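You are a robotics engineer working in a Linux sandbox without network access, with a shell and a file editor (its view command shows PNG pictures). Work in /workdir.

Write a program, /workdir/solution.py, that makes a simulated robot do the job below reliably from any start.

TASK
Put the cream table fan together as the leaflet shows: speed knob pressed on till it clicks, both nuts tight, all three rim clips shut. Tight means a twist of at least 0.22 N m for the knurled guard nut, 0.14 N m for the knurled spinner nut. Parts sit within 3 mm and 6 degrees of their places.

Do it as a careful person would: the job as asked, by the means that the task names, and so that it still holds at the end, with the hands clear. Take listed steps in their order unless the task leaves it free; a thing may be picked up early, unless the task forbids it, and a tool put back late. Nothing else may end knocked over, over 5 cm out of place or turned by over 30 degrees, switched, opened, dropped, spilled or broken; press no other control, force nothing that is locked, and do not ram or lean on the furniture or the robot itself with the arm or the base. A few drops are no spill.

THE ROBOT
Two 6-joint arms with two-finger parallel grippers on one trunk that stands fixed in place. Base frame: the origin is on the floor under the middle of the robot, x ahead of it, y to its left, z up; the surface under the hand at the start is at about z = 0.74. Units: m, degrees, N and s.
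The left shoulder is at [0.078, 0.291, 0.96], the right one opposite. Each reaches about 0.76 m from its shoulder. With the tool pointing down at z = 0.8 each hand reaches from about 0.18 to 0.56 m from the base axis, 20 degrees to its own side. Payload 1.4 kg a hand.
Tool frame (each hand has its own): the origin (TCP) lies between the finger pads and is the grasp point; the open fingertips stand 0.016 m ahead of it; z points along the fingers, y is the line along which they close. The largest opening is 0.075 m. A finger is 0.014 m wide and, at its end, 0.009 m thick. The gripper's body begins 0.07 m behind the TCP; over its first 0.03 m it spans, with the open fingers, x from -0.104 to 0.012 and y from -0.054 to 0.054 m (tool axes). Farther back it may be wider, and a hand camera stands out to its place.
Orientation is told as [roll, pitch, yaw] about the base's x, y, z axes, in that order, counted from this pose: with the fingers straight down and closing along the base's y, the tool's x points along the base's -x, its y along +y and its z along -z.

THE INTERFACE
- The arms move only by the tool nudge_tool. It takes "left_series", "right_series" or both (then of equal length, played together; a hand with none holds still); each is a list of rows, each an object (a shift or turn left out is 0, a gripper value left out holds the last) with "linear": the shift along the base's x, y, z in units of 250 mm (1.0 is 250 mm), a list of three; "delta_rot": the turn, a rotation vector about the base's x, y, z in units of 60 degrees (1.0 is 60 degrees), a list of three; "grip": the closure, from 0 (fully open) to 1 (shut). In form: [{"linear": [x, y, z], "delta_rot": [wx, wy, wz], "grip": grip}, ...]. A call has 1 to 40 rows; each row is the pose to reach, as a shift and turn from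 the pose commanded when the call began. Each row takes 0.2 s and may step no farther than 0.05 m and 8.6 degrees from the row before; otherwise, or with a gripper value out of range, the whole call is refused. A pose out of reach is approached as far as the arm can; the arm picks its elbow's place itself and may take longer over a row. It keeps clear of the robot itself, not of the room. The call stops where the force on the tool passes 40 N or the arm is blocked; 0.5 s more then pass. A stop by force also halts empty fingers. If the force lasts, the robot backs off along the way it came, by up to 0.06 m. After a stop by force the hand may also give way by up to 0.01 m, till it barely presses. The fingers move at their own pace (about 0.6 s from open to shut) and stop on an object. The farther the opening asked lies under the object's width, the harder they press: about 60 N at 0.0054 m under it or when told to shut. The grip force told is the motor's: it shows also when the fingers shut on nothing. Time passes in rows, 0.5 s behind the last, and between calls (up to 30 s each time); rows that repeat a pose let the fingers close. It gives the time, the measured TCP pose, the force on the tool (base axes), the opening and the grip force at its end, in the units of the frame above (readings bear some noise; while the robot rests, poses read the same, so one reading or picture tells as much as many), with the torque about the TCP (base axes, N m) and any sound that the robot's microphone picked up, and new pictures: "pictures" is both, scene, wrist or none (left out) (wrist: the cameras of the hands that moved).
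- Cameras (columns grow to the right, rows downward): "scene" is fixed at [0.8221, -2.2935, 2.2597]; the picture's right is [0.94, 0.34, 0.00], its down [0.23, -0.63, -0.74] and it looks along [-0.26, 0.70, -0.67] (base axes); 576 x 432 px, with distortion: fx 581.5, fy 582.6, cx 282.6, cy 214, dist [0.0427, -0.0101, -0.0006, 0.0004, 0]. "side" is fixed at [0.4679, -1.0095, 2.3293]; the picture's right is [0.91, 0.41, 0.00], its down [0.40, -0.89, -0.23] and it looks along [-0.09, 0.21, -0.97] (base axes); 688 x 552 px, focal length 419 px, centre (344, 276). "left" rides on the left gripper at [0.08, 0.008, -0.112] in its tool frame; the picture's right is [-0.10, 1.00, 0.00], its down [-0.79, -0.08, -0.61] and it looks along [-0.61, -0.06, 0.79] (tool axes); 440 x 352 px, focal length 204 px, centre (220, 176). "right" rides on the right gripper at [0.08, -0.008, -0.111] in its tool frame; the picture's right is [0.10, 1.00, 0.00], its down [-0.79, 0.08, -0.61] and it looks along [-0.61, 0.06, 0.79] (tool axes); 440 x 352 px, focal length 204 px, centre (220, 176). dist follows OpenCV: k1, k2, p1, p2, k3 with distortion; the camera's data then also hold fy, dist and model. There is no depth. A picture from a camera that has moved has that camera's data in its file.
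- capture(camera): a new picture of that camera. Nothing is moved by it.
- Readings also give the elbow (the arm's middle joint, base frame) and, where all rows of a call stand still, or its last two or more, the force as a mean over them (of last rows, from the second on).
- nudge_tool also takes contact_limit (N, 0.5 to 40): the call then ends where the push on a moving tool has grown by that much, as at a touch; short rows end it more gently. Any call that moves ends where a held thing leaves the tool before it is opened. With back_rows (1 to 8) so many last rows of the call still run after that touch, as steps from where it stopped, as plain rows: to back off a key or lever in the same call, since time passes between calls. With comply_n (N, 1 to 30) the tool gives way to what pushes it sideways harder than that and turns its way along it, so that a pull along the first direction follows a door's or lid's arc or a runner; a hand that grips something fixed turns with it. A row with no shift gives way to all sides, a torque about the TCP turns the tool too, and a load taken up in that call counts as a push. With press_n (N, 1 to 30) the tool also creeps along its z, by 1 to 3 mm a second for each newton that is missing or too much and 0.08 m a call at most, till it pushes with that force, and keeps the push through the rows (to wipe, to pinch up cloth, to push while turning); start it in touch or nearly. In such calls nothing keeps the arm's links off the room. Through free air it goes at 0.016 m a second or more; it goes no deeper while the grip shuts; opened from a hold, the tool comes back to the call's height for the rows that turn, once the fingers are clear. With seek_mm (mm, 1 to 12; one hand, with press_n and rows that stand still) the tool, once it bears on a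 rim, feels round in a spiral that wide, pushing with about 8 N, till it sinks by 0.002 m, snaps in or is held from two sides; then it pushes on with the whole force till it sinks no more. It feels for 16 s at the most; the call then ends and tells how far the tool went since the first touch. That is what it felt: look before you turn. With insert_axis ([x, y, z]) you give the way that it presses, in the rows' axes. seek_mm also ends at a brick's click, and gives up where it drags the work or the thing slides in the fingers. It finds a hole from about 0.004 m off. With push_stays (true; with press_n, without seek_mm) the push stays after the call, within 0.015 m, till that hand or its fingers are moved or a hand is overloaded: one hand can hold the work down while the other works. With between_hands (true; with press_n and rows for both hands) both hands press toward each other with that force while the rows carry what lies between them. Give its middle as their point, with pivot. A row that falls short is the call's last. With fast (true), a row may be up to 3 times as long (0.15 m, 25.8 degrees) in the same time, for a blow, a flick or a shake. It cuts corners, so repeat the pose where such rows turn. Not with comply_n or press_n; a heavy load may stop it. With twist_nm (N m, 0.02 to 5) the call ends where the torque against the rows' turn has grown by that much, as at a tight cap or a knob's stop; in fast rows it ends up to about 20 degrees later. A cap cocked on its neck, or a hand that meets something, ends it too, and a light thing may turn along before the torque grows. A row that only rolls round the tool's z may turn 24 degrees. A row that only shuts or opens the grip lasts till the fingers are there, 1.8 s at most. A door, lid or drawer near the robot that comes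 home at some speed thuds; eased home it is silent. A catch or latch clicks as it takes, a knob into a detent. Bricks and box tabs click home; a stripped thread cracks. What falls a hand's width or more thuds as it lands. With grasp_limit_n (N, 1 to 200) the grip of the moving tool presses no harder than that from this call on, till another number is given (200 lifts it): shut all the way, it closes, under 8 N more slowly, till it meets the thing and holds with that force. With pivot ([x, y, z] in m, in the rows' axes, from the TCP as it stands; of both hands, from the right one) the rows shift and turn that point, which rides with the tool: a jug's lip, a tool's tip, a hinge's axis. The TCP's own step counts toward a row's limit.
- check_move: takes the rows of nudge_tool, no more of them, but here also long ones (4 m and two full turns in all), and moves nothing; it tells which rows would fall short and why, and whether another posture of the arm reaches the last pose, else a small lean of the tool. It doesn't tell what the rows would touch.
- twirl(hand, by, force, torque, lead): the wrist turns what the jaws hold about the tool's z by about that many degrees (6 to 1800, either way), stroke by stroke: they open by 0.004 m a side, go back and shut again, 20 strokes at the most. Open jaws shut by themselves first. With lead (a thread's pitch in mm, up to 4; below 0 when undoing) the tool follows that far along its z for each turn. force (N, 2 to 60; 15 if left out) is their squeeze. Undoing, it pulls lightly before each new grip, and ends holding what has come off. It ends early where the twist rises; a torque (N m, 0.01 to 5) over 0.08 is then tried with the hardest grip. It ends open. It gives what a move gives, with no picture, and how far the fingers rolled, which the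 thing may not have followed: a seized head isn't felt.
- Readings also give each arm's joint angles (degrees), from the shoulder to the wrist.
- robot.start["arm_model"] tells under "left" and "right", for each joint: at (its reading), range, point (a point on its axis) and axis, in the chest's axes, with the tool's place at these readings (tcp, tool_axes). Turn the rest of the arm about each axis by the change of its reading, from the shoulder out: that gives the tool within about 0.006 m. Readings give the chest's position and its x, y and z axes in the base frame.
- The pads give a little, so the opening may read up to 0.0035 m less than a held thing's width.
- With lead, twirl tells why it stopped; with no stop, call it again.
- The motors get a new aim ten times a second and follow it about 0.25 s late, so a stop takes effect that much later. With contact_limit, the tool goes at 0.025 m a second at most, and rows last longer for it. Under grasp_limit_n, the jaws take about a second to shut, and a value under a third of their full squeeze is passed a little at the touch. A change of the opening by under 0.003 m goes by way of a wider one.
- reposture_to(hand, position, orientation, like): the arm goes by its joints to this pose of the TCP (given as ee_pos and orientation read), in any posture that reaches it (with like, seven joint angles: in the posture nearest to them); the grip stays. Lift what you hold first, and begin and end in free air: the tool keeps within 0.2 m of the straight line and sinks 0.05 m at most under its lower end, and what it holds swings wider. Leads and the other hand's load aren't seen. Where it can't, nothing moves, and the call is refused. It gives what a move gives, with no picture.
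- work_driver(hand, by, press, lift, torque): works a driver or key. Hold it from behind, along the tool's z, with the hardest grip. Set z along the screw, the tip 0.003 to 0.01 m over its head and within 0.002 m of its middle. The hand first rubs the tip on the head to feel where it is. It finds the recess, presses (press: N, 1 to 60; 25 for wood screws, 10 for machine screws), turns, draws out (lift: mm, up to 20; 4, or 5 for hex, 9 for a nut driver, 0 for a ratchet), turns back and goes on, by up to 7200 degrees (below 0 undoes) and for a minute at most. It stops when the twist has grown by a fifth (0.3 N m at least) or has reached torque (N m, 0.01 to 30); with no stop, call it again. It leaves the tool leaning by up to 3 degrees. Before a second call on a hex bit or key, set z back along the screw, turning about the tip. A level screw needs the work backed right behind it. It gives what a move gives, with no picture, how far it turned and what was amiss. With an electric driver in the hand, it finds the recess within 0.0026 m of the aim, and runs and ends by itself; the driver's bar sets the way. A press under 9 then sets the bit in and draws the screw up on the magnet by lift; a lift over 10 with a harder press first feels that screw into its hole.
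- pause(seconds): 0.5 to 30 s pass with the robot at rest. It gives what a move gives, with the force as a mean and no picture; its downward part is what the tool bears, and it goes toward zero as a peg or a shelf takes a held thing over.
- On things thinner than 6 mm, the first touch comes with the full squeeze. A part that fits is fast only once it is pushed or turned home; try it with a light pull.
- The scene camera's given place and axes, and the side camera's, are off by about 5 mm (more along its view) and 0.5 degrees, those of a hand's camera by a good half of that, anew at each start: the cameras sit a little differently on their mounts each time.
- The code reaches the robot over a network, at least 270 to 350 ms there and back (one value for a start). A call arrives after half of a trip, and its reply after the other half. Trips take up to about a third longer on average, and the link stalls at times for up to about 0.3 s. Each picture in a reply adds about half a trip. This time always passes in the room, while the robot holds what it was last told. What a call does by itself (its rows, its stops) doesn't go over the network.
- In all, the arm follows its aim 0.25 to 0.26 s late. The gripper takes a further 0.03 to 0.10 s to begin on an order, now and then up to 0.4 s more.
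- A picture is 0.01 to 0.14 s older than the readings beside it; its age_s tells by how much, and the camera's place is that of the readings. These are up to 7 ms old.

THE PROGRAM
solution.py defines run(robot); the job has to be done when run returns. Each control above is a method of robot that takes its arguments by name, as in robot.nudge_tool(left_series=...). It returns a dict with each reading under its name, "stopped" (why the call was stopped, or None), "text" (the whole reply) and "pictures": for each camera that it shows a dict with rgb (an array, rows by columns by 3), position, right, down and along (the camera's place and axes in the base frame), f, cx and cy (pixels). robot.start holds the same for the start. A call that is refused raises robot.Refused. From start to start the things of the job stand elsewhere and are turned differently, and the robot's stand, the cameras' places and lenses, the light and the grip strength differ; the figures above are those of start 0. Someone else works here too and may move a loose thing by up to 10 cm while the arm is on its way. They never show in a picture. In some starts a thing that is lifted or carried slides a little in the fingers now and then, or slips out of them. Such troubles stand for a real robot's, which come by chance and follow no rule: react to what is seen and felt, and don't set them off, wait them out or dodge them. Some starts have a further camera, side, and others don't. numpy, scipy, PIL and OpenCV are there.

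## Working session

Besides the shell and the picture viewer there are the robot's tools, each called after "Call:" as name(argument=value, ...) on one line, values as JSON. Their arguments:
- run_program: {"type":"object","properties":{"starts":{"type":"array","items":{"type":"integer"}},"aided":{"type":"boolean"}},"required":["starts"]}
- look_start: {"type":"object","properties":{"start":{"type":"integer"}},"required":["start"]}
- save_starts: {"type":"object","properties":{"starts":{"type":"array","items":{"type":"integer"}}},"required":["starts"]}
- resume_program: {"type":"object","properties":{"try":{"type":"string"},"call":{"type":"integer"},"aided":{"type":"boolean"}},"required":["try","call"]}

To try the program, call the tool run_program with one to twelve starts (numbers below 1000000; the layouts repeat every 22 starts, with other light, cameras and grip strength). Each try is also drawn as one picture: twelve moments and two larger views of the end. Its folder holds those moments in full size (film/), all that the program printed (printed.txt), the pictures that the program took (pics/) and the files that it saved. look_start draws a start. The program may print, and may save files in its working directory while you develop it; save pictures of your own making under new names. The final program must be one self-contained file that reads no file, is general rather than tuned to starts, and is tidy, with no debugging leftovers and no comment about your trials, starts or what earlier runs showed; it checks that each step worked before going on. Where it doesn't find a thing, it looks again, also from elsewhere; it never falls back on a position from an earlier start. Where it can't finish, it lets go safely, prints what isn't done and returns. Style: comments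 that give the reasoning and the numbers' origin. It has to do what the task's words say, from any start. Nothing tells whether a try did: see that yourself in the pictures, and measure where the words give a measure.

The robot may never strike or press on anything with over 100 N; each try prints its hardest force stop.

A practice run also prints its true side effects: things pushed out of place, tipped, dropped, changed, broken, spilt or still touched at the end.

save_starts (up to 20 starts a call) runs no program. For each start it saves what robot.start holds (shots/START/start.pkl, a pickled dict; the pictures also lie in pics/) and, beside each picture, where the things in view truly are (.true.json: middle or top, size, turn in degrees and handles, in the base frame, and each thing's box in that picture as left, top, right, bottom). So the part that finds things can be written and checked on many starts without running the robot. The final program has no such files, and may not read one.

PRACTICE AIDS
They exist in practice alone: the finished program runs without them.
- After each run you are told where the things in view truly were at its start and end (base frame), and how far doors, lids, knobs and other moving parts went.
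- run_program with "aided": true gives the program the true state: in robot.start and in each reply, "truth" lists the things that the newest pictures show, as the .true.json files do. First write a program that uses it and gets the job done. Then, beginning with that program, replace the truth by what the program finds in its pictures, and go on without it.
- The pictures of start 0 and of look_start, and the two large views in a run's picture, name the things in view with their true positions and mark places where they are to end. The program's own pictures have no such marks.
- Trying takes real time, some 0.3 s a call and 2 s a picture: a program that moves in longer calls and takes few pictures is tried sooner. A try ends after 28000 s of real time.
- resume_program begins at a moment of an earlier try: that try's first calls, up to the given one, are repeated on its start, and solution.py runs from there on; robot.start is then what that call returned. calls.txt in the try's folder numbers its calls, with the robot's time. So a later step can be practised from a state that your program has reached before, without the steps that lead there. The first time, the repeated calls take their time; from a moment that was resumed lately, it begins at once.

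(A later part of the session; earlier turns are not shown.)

```bash
cd /workdir; cat src/i_build.py
```

```text
# ---------------------------------------------------------------- putting the fan together

# Where each part's foot belongs, in the fan's frame.
KNOB_SEAT, REAR_SEAT, NUT_SEAT = STEM + 0.001 * UP, FACE * UP, 0.1507 * UP
PROPELLER_SEAT, SPINNER_SEAT, FRONT_SEAT = 0.169 * UP, 0.1945 * UP, 0.181 * UP
PROPELLER_CLEAR = SHAFT_TOP - PROPELLER_SEAT[2] + 0.016
FRONT_CLEAR = SPINNER_SEAT[2] + 0.019 - FRONT_SEAT[2] + 0.012     # over the spinner nut
# A clip is pushed by this point inside the shut fingertips, on an arc of this radius about its hinge.
KNUCKLE, ARC = np.array([0.0, 0.0, 0.010]), 0.0185


class Fitter(Carrier):
    """The leaflet's steps. Each may be run again after a failure, from wherever its part then is."""

    hanging = NO_LEAD   # the lag of the hand that last came down through free air with a part

    def seat_ease(self, part, seat, lift):
        """Each arm's ease at a seat. Leaning by over 40 degrees, a hand neither sees nor holds its part well."""
        too_flat = 24 * np.maximum(self.holds[part].cost - 0.12, 0)
        pose = self.fan.at(seat), self.fan.pose[1]
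        return {arm: self.ease_at(arm, part, pose, lift) - too_flat for arm in self.arms}

    def both_views(self, arm, watched):
        return [self.look(arm)] + ([self.look(self.other(arm))] if watched else [])

    def offset(self, part, seat):
        """How far a part is beside and above its seat."""
        off = relative(self.fan.pose, part.pose)[0] - seat
        return norm(off[:2]), off[2]

    def over(self, part, seat, height):
        """The tool pose that has the held part so high over its seat, which is a pose in the fan's frame."""
        return self.hand_for(part, raised(compose(self.fan.pose, seat), height))

    def bring(self, arm, seat, clear, gap):
        """Carry the held part over its seat at a clear height, and let it hang `gap` over the seat, true to the
        fan as both hands' cameras see the two. Returns whether the other hand found a place to watch from."""
        part = self.held(arm)
        self.travel(arm, self.over(part, seat, clear))
        target = self.fan.at(seat[0]) + gap * UP
        own = unit((target - self.camera(arm, *arm.pose())[0]) * [1, 1, 0])
        # Seen from the side, and 35 degrees from above, which also shows what is inside the guard.
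        watched = self.watch(self.other(arm), target, lambda sight: -np.abs(sight @ own) - np.abs(sight[:, 2] + 0.57),
                             through=[part, self.fan, self.rear])
        self.track_both(arm, watched)
        self.settle(arm, *self.over(part, seat, clear), within=0.0025)
        self.line(arm, *self.over(part, seat, gap), lead=self.lag(arm), step=0.006)
        self.align(arm, seat, gap, watched)
        return watched

    def track_both(self, arm, watched):
        views = self.both_views(arm, watched)
        self.track_fan(views)
        self.track_load(arm, views)

    def align(self, arm, seat, height, watched):
        """Look and correct till the held part hangs plumb over its seat."""
        part = self.held(arm)
        for _ in range(4):
            self.track_both(arm, watched)
            beside, above = self.offset(part, seat[0])
            askew = np.degrees(norm(rotvec(part.pose[1] @ (self.fan.pose[1] @ seat[1]).T)))
            off = max(beside, askew / 1500, abs(above - height) / 5)
            if off > 0.0006:
                self.settle(arm, *self.over(part, seat, height))
            if off < 0.0015:
                break
        self.hanging = self.lag(arm)

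    def pushing(self, push):
        """The lead with which a part that is let down bears on its seat with so many N."""
        return self.hanging[0] - push / STIFFNESS * UP, self.hanging[1]

    def lower(self, arm, seat, entry):
        """Let the held part down on its seat, which it meets at the height `entry`; returns how high it stays.

        From here on the fan guides the part, and correcting would only shove the fan."""
        part = self.held(arm)
        above = lambda: self.offset(part, seat[0])[1]
        if entry > 0.008:
            self.line(arm, *self.over(part, seat, entry - 0.006), lead=self.hanging, step=0.002)
            if above() > entry - 0.002:
                self.feel_in(arm, self.over(part, seat, entry - 0.006), self.hanging)
            if above() > entry - 0.002:
                return above()
        self.line(arm, *self.over(part, seat, 0), lead=self.pushing(1.5), step=0.003)
        if part is self.rear and above() > 0.002:     # it may stand on the pins
            rocked = seat[0], seat[1] @ spin(3 * np.sin(np.linspace(0, 4 * np.pi, 25)))
            self.trace(arm, *self.over(part, rocked, 0), lead=self.pushing(2.0), step=0.003)
        return above()

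    def feel_in(self, arm, pose, lead):
        """Circle a part that bears on a rim. The joints' friction swallows the first 3 mm of the circles."""
        share = np.linspace(0, 1, 40)
        radius = 0.0055 * np.minimum(np.minimum(4 * share, 0.5 + 0.6 * share), 8 * (1 - share))
        circles = pose[0] + radius[:, None] * heading(900 * share)
        self.trace(arm, circles, np.array([pose[1]] * len(circles)), lead=lead, step=0.003)

    def lift_off(self, arm, place, height):
        """Raise the held part from its place, with pulls too light to lift the fan; returns whether it came."""
        part = self.held(arm)
        seat = place, spin(part.yaw - self.fan.yaw) if part.tilt < 10 else relative(self.fan.pose, part.pose)[1]
        while self.offset(part, place)[1] < height - 0.003:
            before = self.offset(part, place)[1]
            self.line(arm, *self.over(part, seat, before + 0.013), lead=self.hanging, step=0.004)
            if self.offset(part, place)[1] < before + 0.003:
                return False
        return True

    def leave(self, arm, width=None):
        """Let go of a part on the fan."""
        part = self.held(arm)
        self.let_go(arm, width or part.grip.opening)
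        part.on_fan = relative(self.fan.pose, part.pose)

    def seated(self, part, seat, views, proud=0.0):
        """Whether pictures show a part on its seat, or at most `proud` over it.

        On its seat it is centred by its fit, so sideways the pictures need only rule out that it lies beside it."""
        self.track_fan(views)
        if not self.refit(part, views, [0.001, 0.001, 0.002, 2, 2, 3], FAR[2:]):
            return False
        beside, above = self.offset(part, seat)
        return beside < 0.004 and above < proud + 0.0022 and part.tilt < 4

    def put_on(self, part, place, period, clear, entry, proud=0.0):
        """Fetch a part and lower it on its place, which it meets at the height `entry`. It may stay `proud` over it."""
        plan = self.fetch(part, self.seat_ease(part, place, clear), period)
        arm, seat = plan.arm, (place, spin(plan.turned))
        watched = self.bring(arm, seat, clear, entry + 0.004)
        for _ in range(3):
            if self.lower(arm, seat, entry) < proud + 0.003:
                break
            if not self.lift_off(arm, place, entry + 0.004):
                self.line(arm, *self.over(part, seat, 0), lead=self.pushing(3.0), step=0.003)
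                break
            self.settle(arm, *self.over(part, seat, entry + 0.004), within=0.001)
            self.align(arm, seat, entry + 0.004, watched)
        else:
            raise Trouble(f"the {part.name} does not go on")
        self.leave(arm)
        self.draw_back(arm)
        if not self.seated(part, place, self.both_views(arm, watched), proud):
            raise Trouble(f"the {part.name} does not sit on its place")

    # ------------------------------------------------------------ knob

    def fit_knob(self):
        """Hang the knob on its stem, then press it home with the fingertips: held, it would be tilted and jam."""
        knob, top = self.knob, self.knob.height * UP
        if not (knob.on_fan and self.offset(knob, KNOB_SEAT)[1] < 0.006):
            self.sounds = ""
            self.put_on(knob, KNOB_SEAT, None, 0.03, STEM_TOP - KNOB_SEAT[2], 0.003)
        ways = []
        for arm in self.arms:
            R, ease = self.touches(arm, knob, knob.at(top))
            R, ease = R[ease > 0], ease[ease > 0]
            # The less the wrist has to be strained, the surer is the push's direction.
            strain = norm(arm.strain(arm.solve(knob.at(top) - lowest_tip(R), R)))
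            ways += [(mark, arm, axes) for mark, axes in zip(np.minimum(ease, 0.6) - 40 * strain, R)]
        if not ways:
            raise Trouble("no hand reaches the speed knob")
        _, arm, R = max(ways, key=lambda way: way[0])
        clicked = lambda: "snap" in self.sounds or "click" in self.sounds
        if not clicked():
            self.touch(arm, R, knob, top, 0.001, self.track_fan)
            for push in (5, 10, 15, 20, 25, 30):
                if not clicked():
                    self.lean_on(arm, push)
            self.lean_on(arm)
            self.line(arm, arm.pose()[0] + 0.025 * UP, R, step=0.008)
            self.seated(knob, KNOB_SEAT, [self.look(arm)])
        if not clicked():
            raise Trouble("the speed knob does not click")

    # ------------------------------------------------------------ rear guard and propeller

    def fit_rear_guard(self):
        if not self.rear.on_fan:
            self.look_ahead()
        self.put_on(self.rear, REAR_SEAT, 180, SHAFT_TOP - FACE + 0.015, BOSS_TOP - FACE)

    def later(self, question):
        """Answer a question about the time when the rear guard will be on the fan."""
        return self.supposing(self.rear, (self.fan.at(REAR_SEAT), self.fan.pose[1]), question)

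    def ends(self, part):
        """Each arm's ease in bringing a nut or the front guard to the fan."""
        if part is self.front:
            return self.later(lambda: self.seat_ease(part, FRONT_SEAT, FRONT_CLEAR))
        return self.later(lambda: self.stroke_ease(part, NUT_SEAT if part is self.nut else SPINNER_SEAT)[1])

    def shift(self, part, taken=lambda spot: False):
        """Move a part whose turn is still to come to where it is better to be had, and off the spots that are taken."""
        ends = self.ends(part)

        def worth(pose):
            return -1.0 if taken(pose[0]) else self.later(lambda: self.plan(part, pose, ends, part.period).mark)

        return self.relay(part, worth, ablest(ends))

    def make_room(self, part, worth, reach):
        """Move a later part off a spot where this one can be handed on; returns whether that was possible."""
        for other in (self.spinner, self.front):
            if other is not part and not other.on_fan:
                found = self.supposing(other, raised(other.pose, -1.0), lambda: self.plan_relay(part, worth, reach))
                if found and self.shift(other, lambda spot: norm(spot - found[1][0]) < part.span + other.span + 0.02):
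                    return True
        return False

    def fetch(self, part, ends, period):
        """Pick a part up with a grasp that also works at its goal, first bringing it nearer if need be."""
        def worth(pose):
            return self.plan(part, pose, ends, period).mark

        for _ in range(4):
            mark = worth(part.pose)
            moved = mark < Plan.GOOD and self.relay(part, worth, ablest(ends))
            if not moved and (mark or not self.make_room(part, worth, ablest(ends))):
                break
        plan = self.plan(part, part.pose, ends, period)
        if not plan.mark:
            if part.small:
                self.pick_out(part)
            raise Trouble(f"no hand could carry the {part.name} to the fan from where it was")
        self.pick(part, plan)
        return plan

    def propeller_marks(self):
        """A mark for where the propeller lies, and a function that gives such a mark for any spot.

        It is that of the carry to the fan; where a hand can at least pick it up and hand it on, it is up to 0.9."""
        part = self.propeller
        ends = self.later(lambda: self.seat_ease(part, PROPELLER_SEAT, PROPELLER_CLEAR))

        def worth(spot, turns=(-1, 0, 1)):      # a drag may turn it a little
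            starts = {arm: self.later(lambda: self.ease_at(arm, part, (spot, part.pose[1]))) for arm in self.arms}
            mark = min(best_of(self.pairing(arm, part, np.roll(at_start, turned, 1), ends[arm], None)
                               for arm, at_start in starts.items()).mark for turned in turns)
            mark = max(mark, 0.9 * max((ease * self.holds[part].allowed).max() for ease in starts.values()))
            # Of spots that are out of reach, the nearer are better.
            return mark or -4 * max(min(norm((spot - arm.shoulder)[:2]) for arm in self.arms) - 0.6, 0)

        return worth(part.p, [0]), worth

    def draw_propeller_near(self):
        """The propeller mostly lies too far away to be gripped by its hub; a blade is nearer."""
        for _ in range(6):
            mark, worth = self.propeller_marks()
            drag = mark < Plan.GOOD and self.plan_drag(worth)
            if not drag or drag.mark < mark + 0.05:
                return
            if not drag.in_the_way:
                self.drag(drag)
            elif not self.shift(drag.in_the_way[0], lambda spot: self.in_swath(drag.in_the_way[0], spot, drag.hubs)):
                return

    def look_ahead(self):
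        """The mounted rear guard overhangs the bench: first move the parts to which it would bar the way."""
        for nut in (self.nut, self.spinner):
            if self.later(lambda: max(self.ease_at(arm, nut, nut.pose).max() for arm in self.arms)) < 0.3:
                self.shift(nut)
        mark, worth = self.propeller_marks()
        if mark < 0.5:
            drag = self.later(lambda: self.plan_drag(worth))
            if not drag or drag.mark < 0.5:
                self.draw_propeller_near()

    def fit_propeller(self):
        if self.propeller.p[2] < TABLE + 0.005:
            self.draw_propeller_near()
        self.put_on(self.propeller, PROPELLER_SEAT, None, PROPELLER_CLEAR, SHAFT_TOP - PROPELLER_SEAT[2])

    # ------------------------------------------------------------ nuts

    def fit_guard_nut(self):
        self.screw_on(self.nut, NUT_SEAT, BOSS_TOP, 0.22)

    def fit_spinner(self):
        self.screw_on(self.spinner, SPINNER_SEAT, SHAFT_TOP, 0.14)

    def stroke_ease(self, nut, place):
        """The longest stroke (degrees) that a hand makes with ease, and each arm's ease for grasps that begin it."""
        above, down = self.seat_ease(nut, place, SHAFT_TOP - place[2] + 0.012), self.seat_ease(nut, place, 0.012)
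        for stroke in (100, 80, 60, 40):
            ends = {arm: np.min([above[arm]] + [np.roll(down[arm], k, 1) for k in range(stroke // 10 + 1)], 0)
                    for arm in self.arms}
            if max(ease.max() for ease in ends.values()) > 0.4:
                break
        return stroke, ends

    def swing(self, arm, degrees, **options):
        """Turn the hand clockwise about the fan's shaft, which is how both threads tighten."""
        p, R = arm.pose()
        turns = spin(np.linspace(0, -degrees, 30)[1:])
        return self.trace(arm, self.fan.p + turns @ (p - self.fan.p), turns @ R, **options)

    def start_nut(self, arm, seat, top, stroke, clear):
        """Set the held nut on its thread and turn it till a light pull shows that the thread has taken it."""
        nut, entry = self.held(arm), top - seat[0][2]
        for _ in range(4):
            self.bring(arm, seat, clear, entry + 0.004)
            self.line(arm, *self.over(nut, seat, entry - 0.004), lead=self.pushing(1.0), step=0.002)
            self.park(self.other(arm))
            self.swing(arm, stroke, lead=(-0.003 * UP, np.eye(3)), swing=5, twist_nm=0.1)
            if not self.lift_off(arm, seat[0], clear):
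                return self.lean_on(arm)
        raise Trouble(f"the thread does not take the {nut.name}")

    def regrip(self, arm, nut, row, azimuth, force, lead):
        """Swing the open hand back round a nut on the fan, and grip it there.

        The joints' friction is the same at each stroke: returns the lead that will make up for it next time."""
        centre = np.r_[self.fan.p[:2], nut.p[2]], np.eye(3)
        now = bearing(arm.pose()[1][:, 1]) - 90
        p, R = compose(centre, pinch(np.linspace(azimuth - wrap(azimuth - now), azimuth, 30)[1:], LEANS[row], 0.0035))
        self.trace(arm, p, R, lead=lead)
        lead = self.lag(arm)
        if norm(arm.pose()[0] - p[-1]) > 0.0018:
            self.settle(arm, p[-1], R[-1], within=0.0015)
        self.grip(arm, 0, force, self.holds[nut].width)
        if not self.holds[nut].fills(arm.width):
            nut.strayed = True
            raise Trouble(f"the fingers did not get hold of the {nut.name}")
        return lead

    def measure_nut(self, arm, nut, place):
        """How high over its seat a nut is on its thread: as the hand's camera shows it, or else as reckoned."""
        views = [self.look(arm)]
        self.track_fan(views)
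        self.place(nut, (np.r_[self.fan.p[:2], nut.p[2]], np.eye(3)))
        self.refit(nut, views, [0.0005, 0.0005, 0.002, 1, 1, 0])
        return self.offset(nut, place)[1]

    def screw_on(self, nut, place, top, tight):
        """Run a nut down its thread in strokes, and tighten it to well over `tight` (N m)."""
        clear, opening = SHAFT_TOP - place[2] + 0.012, self.holds[nut].width + 0.012
        stroke, ends = self.stroke_ease(nut, place)
        if nut.on_fan:
            plan = best_of(self.pairing(arm, nut, ease, ease, 360) for arm, ease in ends.items())
            if not plan.mark:
                raise Trouble(f"no hand can turn the {nut.name}")
            arm, azimuth = plan.arm, self.fan.yaw + TURNS[plan.way]
            grasp = compose((np.r_[self.fan.p[:2], nut.p[2]], np.eye(3)), pinch(azimuth, LEANS[plan.row], 0.0035))
            self.send(arm, raised(grasp, clear - 0.01), opening)
            self.track_fan([self.look(arm)])
            self.line(arm, *grasp, step=0.01)
        else:
            plan = self.fetch(nut, ends, None)
            arm, azimuth = plan.arm, self.fan.yaw + TURNS[plan.way] + plan.turned
            self.start_nut(arm, (place, spin(plan.turned)), top, stroke, clear)
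            self.leave(arm, opening)
        # Both threads have a pitch of 1.25 mm, so 10 mm of them take 8 turns.
        snug, lead, above = 0, NO_LEAD, 0.0     # snug: how many strokes on end have stopped on their twist
        for count in range(int(11 * 360 / stroke)):
            if snug or count % 4 == 0:
                above = self.measure_nut(arm, nut, place)
            if snug and above < 0.0015 * snug:
                self.regrip(arm, nut, plan.row, azimuth, 50, lead)
                # Pushing down keeps the fan from turning along. Slow rows keep the stop from coming late.
                self.lean_on(arm, 4.0)
                reply = self.swing(arm, min(stroke, 50), push=4.0, swing=1.5, twist_nm=1.6 * tight)
                self.let_go(arm, opening)
                if "torque" in (reply["stopped"] or ""):
                    self.draw_back(arm)
                    if self.measure_nut(arm, nut, place) < 0.003:
                        return
                    raise Trouble(f"the {nut.name} has jammed above its seat")
                snug = min(snug, 1)
            else:
                lead = self.regrip(arm, nut, plan.row, azimuth, 20, lead)
                pace = 7 if above > 0.003 else 5
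                reply = self.swing(arm, stroke, lead=(-0.0005 * UP, np.eye(3)), swing=pace, twist_nm=0.075)
                snug = snug + 1 if "torque" in (reply["stopped"] or "") else 0
                self.grip(arm, opening)
                self.place(nut, raised(nut.pose, -0.00125 * stroke / 360 * (not snug)))
        raise Trouble(f"the {nut.name} does not get tight")

    # ------------------------------------------------------------ front guard and clips

    def fit_front_guard(self):
        self.put_on(self.front, FRONT_SEAT, 120, FRONT_CLEAR, 0.006)

    def clip_views(self):
        """Pictures of the clips, from above and as far as can be from outside: the cage then hides the least."""
        views = []
        for arm in self.arms:
            self.park(self.other(arm))
            for clip in CLIP_TURNS:
                hinge, outward = self.front.at(spin(clip) @ HINGE), self.front.pose[1] @ heading(clip)
                if self.watch(arm, hinge, lambda sight: -2 * np.abs(sight[:, 2] + 0.75) - sight @ outward,
                              through=[self.front, self.rear]):
                    views.append(self.look(arm))
        if not (views and self.refit(self.front, views, [0.003, 0.003, 0.001, 1, 1, 0], FAR[2:])):
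            raise Trouble("the front guard is not to be seen on the fan")
        self.track_clips(views, 66)
        # The guard sits on the rear one, so the fan is wherever the guard is; its base tells how it is turned.
        seen = self.front.pose
        guess = seen[0] - FRONT_SEAT, self.fan.pose[1]
        found = fit(self.fan.shape, views, guess, [0.001, 0.001, 0.001, 0, 0, 3], FAR[2:], self.covers(self.fan))
        self.place(self.fan, found.pose if found.support > THERE else guess)
        self.place(self.front, seen)
        return views

    def is_shut(self, clip, views):
        """Whether the views would show a clip's tab if it were open, and do not."""
        (marks,), (pixels,) = tab_marks(views, self.front.pose, [clip], CLIP_ANGLES, self.blue_covers())
        return pixels[-1] > 40 and marks[1:].max() < max(marks[0], TAB_SEEN)

    def turn_front(self, degrees):
        """Turn the front guard on the rim, by its cap."""
        guard, hold = self.front, self.holds[self.front]
        ends = self.seat_ease(guard, FRONT_SEAT, 0.025)
        # The grasp has to work 10 degrees to either side as well.
        plan = best_of(self.pairing(arm, guard, np.roll(ease, 1, 1), np.minimum(ease, np.roll(ease, 2, 1)), 360)
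                       for arm, ease in ends.items())
        if not plan.mark:
            raise Trouble("no hand can turn the front guard")
        arm = plan.arm
        grasp = lambda height: raised(compose((guard.p, self.fan.pose[1]), hold.pose(plan.row, plan.way - 1)), height)
        self.send(arm, grasp(0.025), hold.opening)
        self.line(arm, *grasp(0.005), step=0.01)
        self.settle(arm, *grasp(0), within=0.001)
        self.grip(arm, 0, 20, hold.width)
        self.swing(arm, -degrees, lead=self.lag(arm), swing=2)
        self.let_go(arm, hold.opening)
        self.place(guard, (guard.p, guard.pose[1] @ spin(degrees)))
        self.draw_back(arm)

    def square_front(self):
        """See that the front guard has a clip at the fan's back, as in the leaflet; returns the last pictures."""
        for _ in range(4):
            views = self.clip_views()
            askew = wrap(self.front.yaw - self.fan.yaw, 120)
            if abs(askew) < 2.5:
                return views
            self.turn_front(-askew)
        raise Trouble("the front guard stays turned off its place")

    def on_arc(self, clip, R, angle, radius=ARC):
        """Where the TCP is when the fingertips stand at an angle from straight below a clip's hinge."""
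        local = HINGE + radius * about([0, -1, 0], np.asarray(angle, float)) @ -UP
        return self.front.at(local @ spin(clip).T) - apply(R, KNUCKLE)

    def pusher(self, arm, clip):
        """The tool axes with which a hand best pushes a clip shut, and a mark for them."""
        azimuth, lean, roll = grid(self.facing(arm, self.front.p) + np.arange(-120, 121, 10.0),
                                   np.arange(0, 91, 10.0), np.arange(-90, 91, 45.0))
        R = tool(azimuth, lean, roll)
        dome = self.front.bodies[:-len(CLIP_TURNS)]
        obstacles = self.known_obstacles(arm, [self.front])
        obstacles += [self.clutter, lambda points: self.front.distance(points, dome)]
        margin, room = np.full(len(R), 99.0), np.full(len(R), 1.0)
        for angle, radius in ((150, 0.045), (150, ARC), (90, ARC), (30, ARC), (60, 0.04)):
            q = arm.solve(self.on_arc(clip, R, angle, radius), R)
            margin = np.minimum(margin, arm.margin(q))
            good = (margin > 5) & (room > 0.001)
            centres, radii = arm_balls(arm, q[good], 0)
            behind = np.r_[np.tile(FINGER_POINTS[:, 2], 2) < 0.004, np.ones(len(radii) - FINGER_COUNT, bool)]
            room[good] = np.minimum(room[good], clearance(obstacles, centres[:, behind], radii[behind]))
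        inward = unit(-self.front.pose[1] @ heading(clip) - UP)
        marks = 2 + R[:, :, 2] @ inward + 60 * np.minimum(room, 0.012) + np.minimum(margin, 20) / 40
        marks = (marks - 0.001 * np.abs(roll)) * ((margin > 5) & (room > 0.001))
        return marks.max(), arm, R[marks.argmax()]

    def push_clip(self, clip, last):
        """Swing a clip down with the shut fingertips, to the angle `last`. It takes 1 to 2 N."""
        mark, arm, R = max((self.pusher(arm, clip) for arm in self.arms), key=lambda way: way[0])
        if not mark:
            raise Trouble("no hand reaches one of the clips")
        self.send(arm, (self.on_arc(clip, R, 150, 0.045), R), 0.0)
        views = [self.look(arm)]    # the last push may have turned the guard
        if self.refit(self.front, views, [0.0015, 0.0015, 0.0007, 0, 0, 0]):
            self.track_clips(views, 12)
        self.line(arm, self.on_arc(clip, R, 150, 0.025), R, step=0.01)
        self.settle(arm, self.on_arc(clip, R, 150), R, within=0.001)
        lead = self.lag(arm)
        for angles in np.array_split(np.linspace(150, last, 25)[1:], 4):
            self.trace(arm, self.on_arc(clip, R, angles), np.array([R] * len(angles)), lead=lead, step=0.003)
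        self.line(arm, self.on_arc(clip, R, 60, 0.04), R, step=0.01)

    def shut_clips(self):
        self.square_front()
        open_clips = CLIP_TURNS
        for last in (25, 20, 15, 15):
            for clip in open_clips:
                self.push_clip(clip, last)
            views = self.square_front()
            open_clips = [clip for clip in CLIP_TURNS if not self.is_shut(clip, views)]
            if not open_clips:
                return
        raise Trouble("a clip stays open")

    # ------------------------------------------------------------ failures

    def clear_hands(self):
        """Put back what a hand still holds, or leave it on the fan if it is fast there, and park both."""
        for arm in self.arms:
            part = self.held(arm)
            if part:
                self.park(self.other(arm))
            if part and norm((part.p - self.fan.at(STEM if part is self.knob else UP))[:2]) < 0.01:
                place = relative(self.fan.pose, part.pose)[0]
                if not self.lift_off(arm, place, (STEM_TOP + 0.01 if part is self.knob else 0.225) - place[2]):
                    self.leave(arm)
                    self.draw_back(arm)
        for arm in sorted(self.arms, key=lambda arm: self.held(arm) is not None):
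            if self.held(arm):
                self.put_back(arm)
            elif 0.002 < arm.width and arm.gripping:
                self.let_go(arm, min(OPEN, arm.width + 0.02))
                self.draw_back(arm)
            self.park(arm)
            # After a stop at speed the robot's aim is not where the hand was read. At rest here it is, to 3 mm.
            if norm(arm.aim[0] - arm.read[0]) > 0.006:
                arm.aim = arm.read

    def recover(self, thing):
        """Find a thing if it has strayed, and set it on its foot if it has toppled."""
        for _ in range(5):
            if thing.strayed:
                self.find_again(thing)
            if thing.tilt < 45 or not thing.small:
                return
            self.pick_out(thing)
        raise Trouble(f"the {thing.name} does not stay upright")

    def persist(self, step, tries=9):
        """Do a step; after a failure clear the hands, find what has strayed, and do it again."""
        for attempt in range(tries):
            try:
                if attempt:
                    self.clear_hands()
                for thing in self.things:
                    self.recover(thing)
                return step()
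            except Trouble as why:
                print(f"{step.__name__}: {why}")
                trouble = why
                if self.last_pick:
                    self.last_pick[0].shun(self.last_pick[1])
                for arm in self.arms:       # better a shaky reach than none
                    arm.reserve *= 0.5 if attempt > 2 else 1
        raise trouble


def run(robot):
    fitter = Fitter(robot)
    steps = [("the speed knob", fitter.fit_knob), ("the rear guard", fitter.fit_rear_guard),
             ("the guard nut", fitter.fit_guard_nut), ("the propeller", fitter.fit_propeller),
             ("the spinner nut", fitter.fit_spinner), ("the front guard", fitter.fit_front_guard),
             ("the rim clips", fitter.shut_clips)]
    try:
        fitter.take_stock()
        while steps:
            fitter.persist(steps[0][1])
            steps.pop(0)
        print("The fan is put together.")
    except Trouble as why:
        print(f"Giving up: {why}. Not done: {', '.join(name for name, _ in steps)}.")
    for _ in range(3):
        try:
            return fitter.clear_hands()
        except Trouble as why:
            print(f"Clearing the hands: {why}")
```

```bash
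cd /workdir; cat src/e_shapes.py; cat src/d_tint.py; grep -n "track_clips" -A22 src/g_find.py | head -80
```

```text
# ---------------------------------------------------------------- the fan and its parts
# Sizes in m, measured in close pictures of the hands' cameras. Each thing has its origin in the
# middle of its foot; the fan has it under the shaft, with x along the hinge and the nose at -y.

STEM = np.array([0.0, -0.0976, 0.023])      # foot of the knob's stem
STEM_TOP = 0.033
FACE = 0.1495                               # the motor's face
PIN = 0.027                                 # a pin stands so far to either side on the face, along x
BOSS_TOP = 0.163                            # thread of the guard nut
COLLAR_TOP = 0.1675                         # the propeller rests here
SHAFT_TOP = 0.2025                          # thread of the spinner nut
BLADE = np.array([[17, -8, 3], [50, -35, 5], [63, -32, 7], [74, -16, 10], [76.5, -1, 12.5], [74, 21, 15.5],
                  [66, 37, 18.5], [49.5, 45.5, 23], [20, 7, 22]]) / 1000
CLIP_TURNS = (90.0, 210.0, 330.0)           # the first clip goes to the fan's back
CAP = lathe((0.0247, 0.0437), (0.0247, 0.054), (0.022, 0.0565))    # on the front guard
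CAGE = np.array([0.0935, 0.0935, 0.056])                            # half axes of the two guards together
HINGE = np.array([0.0955, 0.0, 0.006])      # of a clip that lies along x
CLIP_ANGLES = np.array([0.0, 28, 40, 55, 70, 85, 100, 110])     # from under 25 degrees a clip snaps shut


class Thing:
    """A part: how it looks, what room it takes and where it is."""

    def __init__(self, name, shape, sign, bodies, radius, height, period=None, turn_in=None, extra=()):
        self.name, self.shape, self.sign, self.bodies = name, shape, sign, bodies
        self.radius, self.height, self.middle = radius, height, height / 2 * UP
        self.period = period    # degrees after which it looks the same; None for a round thing
        self.turn_in = turn_in  # tells the turn of a thing whose outline does not
        self.pose = None
        self.yaws = np.arange(0, period, 10.0) if period and not turn_in else [0.0]     # that its sign tells apart
        self.small = radius < 0.03
        self.strayed = False    # it is no longer at its pose
        self.dropped = False    # it may lie anyhow and on anything, till it is picked up again
        self.holder = self.grip = None      # the arm that holds it, and how
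        self.in_hand = self.as_gripped = self.as_slid = None    # its pose in that tool's frame
        self.on_fan = None      # its pose in the fan's frame, once it has been put there
        clouds = shape.solids + shape.marks + list(extra)
        self.outline = np.concatenate([cloud[::1 + len(cloud) // 30] for cloud in clouds])
        self.span = norm(self.outline[:, :2]).max() + 0.005

    @property
    def p(self):
        return self.pose[0]

    @property
    def yaw(self):
        return float(bearing(self.pose[1][:, 0]))

    @property
    def tilt(self):
        return float(np.degrees(np.arccos(np.clip(self.pose[1][2, 2], -1, 1))))

    def at(self, local):
        return self.pose[0] + np.asarray(local) @ self.pose[1].T

    def on_bench(self, pose):
        """A pose, moved up or down till the thing touches the bench."""
        return raised(pose, TABLE - pose[0][2] - (self.outline @ pose[1][2]).min())

    def distance(self, points, bodies=None):
        local = (points - self.pose[0]) @ self.pose[1]
        # Far from the thing, its distance need not be exact.
        found = np.maximum(norm(local[..., :2]) - self.span, local[..., 2] - self.height)
        near = found < 0.12
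        found[near] = np.min([body(local[near]) for body in bodies or self.bodies], 0)
        return found

    def covers(self):
        return [self.at(solid) for solid in self.shape.solids]


def make_fan():
    base = np.r_[lathe((0.0626, 0.001), (0.0626, 0.013), (0.0606, 0.0226)),
                 lathe((0.0344, 0.001), (0.0344, 0.013), (0.0322, 0.0226), centre=(0, -0.0876))]
    motor = lathe((0.035, 0.072), (0.041, 0.088), (0.041, 0.143), (0.0385, FACE))
    yoke = [block((s * 0.0425, s * 0.0485), (-0.0118, 0.0118), (0.0226, 0.117)) for s in (1, -1)]
    hinge = [lathe((0.0096, s * 0.0485), (0.0096, s * 0.0563))[:, [2, 0, 1]] + [0, 0, 0.1043] for s in (1, -1)]
    shape = Shape([base, motor, lathe((0.0036, COLLAR_TOP), (0.0036, SHAFT_TOP))] + yoke,
                  hinge + [lathe((0.0145, FACE), (0.0145, BOSS_TOP)),
                           lathe((0.003, STEM[2]), (0.003, STEM_TOP), centre=STEM[:2])],
                  [(circle(0.0385, FACE), 1)])
    bodies = [tube(0, 0.063, 0, 0.023), tube(0, 0.049, 0, 0.023, (0, -0.044)), tube(0, 0.035, 0, 0.023, (0, -0.088)),
              tube(0, 0.003, 0, STEM_TOP, STEM[:2]), tube(0, 0.041, 0.07, FACE), tube(0, 0.015, 0.1, BOSS_TOP),
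              tube(0, 0.004, 0.1, SHAFT_TOP), box([0, 0, 0.06], [0.057, 0.012, 0.057])]
    sign = Sign(0.02, CREAM, [base], limit=0.3)
    return Thing("fan", shape, sign, bodies, 0.063, SHAFT_TOP, 360)


def make_knob():
    shape = Shape([lathe((0.0133, 0.0008), (0.0133, 0.0165), (0.0122, 0.018))],
                  rings=[(circle(0.0122, 0.018), 0), (circle(0.0133, 0), 0)])
    return Thing("speed knob", shape, Sign(0.014, BLUE, shape.solids), [tube(0, 0.0133, 0, 0.018)], 0.0133, 0.018)


def wrong_way_up(views, pose, height):
    """Whether the knob or the spinner nut is the other way round than a pose says: only its foot has a bore."""
    spots = np.r_[circle(0.001, 0)[::9], circle(0.0025, 0)[::4], circle(0.008, 0)[::3]]
    votes = 0.0
    for view in views:
        facing = pose[1][:, 2] @ unit(view.p - pose[0])
        light = tint_at([view], pose[0] + (spots + height * (facing > 0) * UP)[None] @ pose[1].T, LIGHT)[0]
        # A bore is darker than the face round it by 0.35 to 1, and a plain face is even to 0.1.
        bore = np.median(light[-12:]) - light[:-12].min() - 0.22
        if np.isfinite(bore) and abs(facing) > 0.3:
            votes += facing * min(bore, 0.3) / norm(view.p - pose[0])
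    return votes > 0


def pin_holes_turn(views, pose, turns, covers):
    """By which of the turns the rear guard lies off a pose: its two pin holes are darker than the plate round them."""
    spots = np.r_[circle(0.0012, 0.0015, (PIN, 0))[::6], circle(0.005, 0.0015, (PIN, 0))[::6]]
    points = pose[0] + spots @ inverse(pose[1] @ spin(np.r_[turns, turns + 180]))
    light = np.array([tint_at([view], points, LIGHT, covers) for view in views])
    dark = np.clip(np.nan_to_num(light[..., 6:].mean(2) - light[..., :6].mean(2)), -0.2, 0.2)
    return summit(turns, dark.reshape(-1, len(turns)).sum(0))


def make_rear_guard():
    pin_holes = [(circle(0.0024, 0.0015, (x, 0)), -1) for x in (PIN, -PIN)]
    shape = Shape(marks=[lathe((0.0899, 0.0315), (0.0899, 0.033))],
                  rings=[(circle(0.0364, 0.0015), 1), (circle(0.0147, 0.0015), -1), (circle(0.0847, 0.032), -1),
                         (circle(0.0599, 0.0024), WIRE), (circle(0.0768, 0.0116), WIRE)] + pin_holes)
    bodies = [tube(0, 0.066, 0, 0.004), tube(0.066, 0.08, 0.002, 0.014), tube(0.08, 0.09, 0.012, 0.034)]
    sign = Sign(0.0015, LIGHT, [circle(0.0364, 0)], holes=[circle(0.0147, 0)])
    return Thing("rear guard", shape, sign, bodies, 0.09, 0.034, 180, pin_holes_turn,
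                 [circle(0.036, 0), circle(0.06, 0), circle(0.077, 0.01)])


def make_guard_nut():
    shape = Shape([lathe((0.0221, 0), (0.0221, 0.0148))], rings=[(circle(0.0156, z), 0) for z in (0.0148, 0)])
    return Thing("guard nut", shape, Sign(0.012, -LIGHT, shape.solids), [tube(0, 0.0222, 0, 0.015)], 0.0222, 0.015)


def make_propeller():
    shape = Shape([lathe((0.0198, 0), (0.0198, 0.0255))] + [BLADE @ spin(a).T for a in (0, 120, 240)],
                  rings=[(circle(0.0198, 0.0255), 0), (circle(0.0037, 0.0255), -1)])
    # A blade is steep at the hub and flattens outward: two slabs stand for it.
    slabs = [box(spin(a) @ [x, y, 0.013], half, spin(a) @ about([1, 0, 0], slope)) for a in (0, 120, 240)
             for x, y, half, slope in ((0.028, 0, [0.01, 0.018, 0.001], 35), (0.057, 0.004, [0.02, 0.04, 0.002], 13))]
    sign = Sign(0.015, BLUE, shape.solids)
    return Thing("propeller", shape, sign, [tube(0, 0.02, 0, 0.0255)] + slabs, 0.077, 0.0255, 120)


def make_spinner():
    shape = Shape([lathe((0.015, 0.0016), (0.0158, 0.0139), (0.0121, 0.019))],
                  rings=[(circle(0.0121, 0.019), 0), (circle(0.015, 0), 0)])
    sign = Sign(0.015, CREAM, [circle(0.015, 0)], limit=0.25)
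    return Thing("spinner nut", shape, sign, [tube(0, 0.0152, 0, 0.019)], 0.0152, 0.019)


TAB_SEEN = 0.45     # a tab in plain sight gets a mark of 0.6 to 0.9, and the bench or the floor under 0.3


def tab_marks(views, pose, bearings, angles, covers):
    """How a clip's tab would stand out (-1 to 1), and in how many pixels, by its bearing on the guard and its angle.

    At an angle of 0 the tab hangs down from its hinge, shut. It is blue, or white in glare."""
    # Rows across the tab, which is 16 mm wide: two points beside it, five on it, and two beside it.
    across, along = np.meshgrid([-13, -11.5, -6, -3, 0, 3, 6, 11.5, 13], np.linspace(-17, -5, 5))
    tab = np.c_[0 * across.ravel(), across.ravel(), along.ravel()] / 1000
    R = spin(bearings)[:, None] @ about([0, -1, 0], np.asarray(angles, float))
    local = ((spin(bearings) @ HINGE)[:, None, None] + tab @ inverse(R)).reshape(R.shape[:2] + across.shape + (3,))
    points = pose[0] + local @ pose[1].T
    marks, pixels = np.zeros((2,) + R.shape[:2])
    for view in views:
        tint = tint_at([view], points.reshape(-1, len(tab), 3), 1.5 * BLUE + LIGHT, covers).reshape(points.shape[:-1])
        contrast = tint[..., 2:7].mean(-1) - np.maximum(tint[..., :2].mean(-1), tint[..., 7:].mean(-1))
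        # Nothing counts that is seen through the cage, for which an ellipsoid stands.
        sight = pose[1].T @ (view.p - pose[0]) - local[..., 4, :]
        start, way = local[..., 4, :] / CAGE, unit(sight / CAGE)
        contrast[norm(start + np.maximum(-(start * way).sum(-1), 0)[..., None] * way) < 1] = np.nan
        area = 0.016 * 0.018 * np.abs((unit(sight) * R[..., None, :, 0]).sum(-1)) * (view.f / norm(sight)) ** 2
        marks += (area * np.nan_to_num(np.clip(contrast / 0.25, -1, 1))).mean(-1)
        pixels += (area * np.isfinite(contrast)).mean(-1)
    return marks / (pixels + 40), pixels      # a few pixels prove little


def tabs_turn(views, pose, turns, covers):
    """By which of the turns the front guard lies off a pose: only its clips show that, whether open or shut."""
    marks = [tab_marks(views, pose, turns + clip, CLIP_ANGLES, covers)[0].max(1) for clip in CLIP_TURNS]
    marks = np.maximum(marks, 0).sum(0)
    return summit(turns, marks) if marks.max() > TAB_SEEN else None


def make_front_guard():
    shape = Shape(marks=[CAP, lathe((0.0927, 0.0008), (0.0927, 0.0062))],
                  rings=[(circle(0.058, 0.0388), WIRE), (circle(0.0772, 0.0279), WIRE)])
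    dome = [(0.0935, 0.007), (0.087, 0.019), (0.079, 0.029), (0.068, 0.035), (0.055, 0.041), (0.036, 0.044),
            (0.025, 0.0565)]
    clips = [box(spin(a) @ [0.106, 0, 0.008], [0.013, 0.009, 0.007], spin(a)) for a in CLIP_TURNS]
    sign = Sign(0.0565, BLUE, [circle(0.0235, 0)])
    tab_ends = [block([0.115], (-0.009, 0.009), (0.004, 0.014)) @ spin(a).T for a in CLIP_TURNS]
    bodies = [tube(0, radius, 0, z) for radius, z in dome] + clips
    return Thing("front guard", shape, sign, bodies, 0.0935, 0.0565, 120, tabs_turn, tab_ends)


# ---------------------------------------------------------------- finding things by their colour

BLUE, LIGHT = np.eye(2)
CREAM = 0.6 * LIGHT - BLUE


def tint_at(views, points, mix, covers=()):
    """A mix of blueness and brightness at a table of points: the median over the views, NaN where none sees.

    Glare, and whatever stands higher or lower than the points, falls elsewhere in each view and drops out."""
    seen = []
    for view in views:
        logs = np.log(view.levels() + 12)       # as logarithms, to which the exposure only adds
        image = (mix[0] * (logs[..., 2] - logs[..., 0]) + mix[1] * logs.mean(2)).astype(np.float32)
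        image[view.hidden(covers)] = np.nan
        pixels = np.clip(view.project(points), -9, 9999).astype(np.float32)
        seen.append(cv2.remap(image, pixels, None, cv2.INTER_LINEAR, borderValue=np.nan))
    seen = np.sort(seen, 0)
    count = np.isfinite(seen).sum(0, keepdims=True)
    return (np.take_along_axis(seen, (count - 1) // 2, 0) + np.take_along_axis(seen, count // 2, 0))[0] / 2


def summit(places, marks):
    """The middle of the highest peak in a series of marks; None where there is no peak."""
    best = marks.argmax()
    if marks[best] <= max(np.median(marks), marks[0], marks[-1], 0):
        return None
    weight = np.maximum(marks - (marks[best] + np.median(marks)) / 2, 0) * (np.abs(places - places[best]) < 7)
    return float(weight @ places / weight.sum())


class Sign:
    """Level patches at one height of a thing that stand out from their surroundings by a tint."""

    CELL = 0.0025   # of the map in which they are sought: about a pixel at the distance of the bench

    def __init__(self, height, mix, patches, holes=(), limit=2.0):
        self.height, self.mix, self.patches, self.holes = height, mix, patches, holes
        self.limit = limit      # to the contrast that counts: else anything gaudy would outdo a pale part

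    def stencil(self, yaw):
        """Masks of the patches, and of them together with a band round them."""
        size = max(norm(patch[:, :2]).max() for patch in self.patches)
        band = int(np.clip(0.7 * size, 0.01, 0.02) / self.CELL)
        half = int(size / self.CELL) + band + 1
        inner = np.zeros((2 * half + 1,) * 2, np.uint8)
        for value, clouds in ((1, self.patches), (0, self.holes)):
            for cloud in clouds:
                cells = (cloud @ spin(yaw).T)[:, 1::-1] / self.CELL + half
                cv2.fillConvexPoly(inner, cv2.convexHull(cells.round().astype(np.int32)), value)
        window = cv2.dilate(inner, cv2.getStructuringElement(cv2.MORPH_ELLIPSE, (2 * band + 1,) * 2))
        return inner.astype(np.float32), window.astype(np.float32)

    def search(self, views, yaws, allowed, covers, floor=TABLE):
        """The likeliest places on a level floor, best first: likeness (up to 1) and pose of each."""
        x, y = np.meshgrid(np.arange(0.1, 0.95, self.CELL), np.arange(-0.6, 0.6, self.CELL), indexing="ij")
        feet = np.stack([x, y, np.full_like(x, floor)], -1)
        image = tint_at(views, feet + self.height * UP, self.mix, covers)
        known = np.isfinite(image).astype(np.float32)
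        image = self.limit * np.tanh(np.nan_to_num(image - np.nanmedian(image)) / self.limit)
        total = lambda values, mask: cv2.filter2D(values, -1, mask, borderType=cv2.BORDER_CONSTANT)
        best, best_yaw = np.zeros(x.shape), np.zeros(x.shape)
        for yaw in yaws:
            # The correlation between the stencil and the map, over the cells that were seen.
            inner, window = self.stencil(yaw)
            count = total(known, window) + 1e-3
            share, mean = total(known, inner) / count, total(image, window) / count
            spread = total(image ** 2, window) / count - mean ** 2 + 0.05 ** 2     # a faint likeness is none
            likeness = total(image, inner) / count - share * mean
            likeness /= np.sqrt(np.maximum(share * (1 - share) * spread, 1e-6))
            likeness *= count > 0.7 * window.sum()
            best_yaw[likeness > best] = yaw
            best = np.maximum(best, likeness)
        peaks = (best == cv2.dilate(best, np.ones((11, 11)))) & (best > 0.3)
        peaks[peaks] = allowed(feet[peaks])
        return [(best[peaks][k], (feet[peaks][k], spin(best_yaw[peaks][k]))) for k in np.argsort(-best[peaks])]
121:    def track_clips(self, views, doubt):
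122-        """Correct the front guard's turn, which only its clips show, by up to so many degrees."""
123-        turned = tabs_turn(views, self.front.pose, np.arange(-doubt, doubt + 0.1), self.blue_covers())
124-        self.place(self.front, (self.front.p, self.front.pose[1] @ spin(turned or 0.0)))
125-
126-    def blue_covers(self):
127-        """What is blue behind the front guard's clips, and must not be taken for them."""
128-        parts = [part for part in (self.propeller, self.knob) if part.pose is not None and not part.on_fan]
129-        return [part.at(lathe((part.radius, 0), (part.radius, part.height))) for part in parts]
130-
131-    def refit(self, thing, views, doubt, reaches=NEAR):
132-        """Correct a thing's pose from pictures; returns whether they show it there."""
133-        found = self.match(thing, views, thing.pose, doubt, reaches)
134-        if found.support > THERE:
135-            self.place(thing, found.pose)
136-        return found.support > THERE
137-
138-    def locate(self, thing, views, rise=0.001, tilt=0.0, near=None):
139-        """Seek a thing on the bench by its colour, and test the likeliest places by its outline.
140-
141-        rise, tilt: doubt about the bench's height and slope; near: a point from which it cannot be far."""
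142-        others = [t for t in self.things if t is not thing and t.pose is not None and not (t.strayed or t.on_fan)]
143-
--
273:            self.track_clips(views, 10)
274-
275-    def track_fan(self, views):
276-        """Correct the fan's pose: pushes shift it by millimetres. The rear guard, once on, shows best where it is.
277-
278-        The two arms disagree by a millimetre or two. The first view has the say, and the others are matched up
279-        to it, so that they tell truly where a part is beside the fan."""
280-        guess = np.r_[self.fan.p[:2], TABLE], self.fan.pose[1]
281-        shape = self.head if self.rear.on_fan else self.fan.shape
282-        covers = self.covers(self.fan, self.rear)
283-        found = fit(shape, views, guess, [0.002, 0.002, 0.001, 0, 0, 1], NEAR, covers)
284-        if found.support < PLAIN:
285-            wide = fit(shape, views, guess, [0.006, 0.006, 0.001, 0, 0, 3], FAR, covers)
286-            found = wide if wide.support > found.support + 0.05 else found
287-        if len(views) > 1:
288-            found = fit(shape, views[:1], found.pose, [0.001, 0.001, 0.0005, 0, 0, 0.4], NEAR[1:], covers)
289-            for view in views[1:]:
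290-                seen = fit(shape, [view], found.pose, [0.0015] * 3 + [0.3] * 3, NEAR[1:], covers)
291-                view.match_up(seen.pose, found.pose)
292-            found.support = fit(shape, views, found.pose, np.zeros(6), NEAR[-1:], covers).support
293-        # The wires of a guard in front hide much, and are not modelled: less support has to do.
294-        if found.support < THERE - 0.08:
295-            self.fan.strayed = True
```

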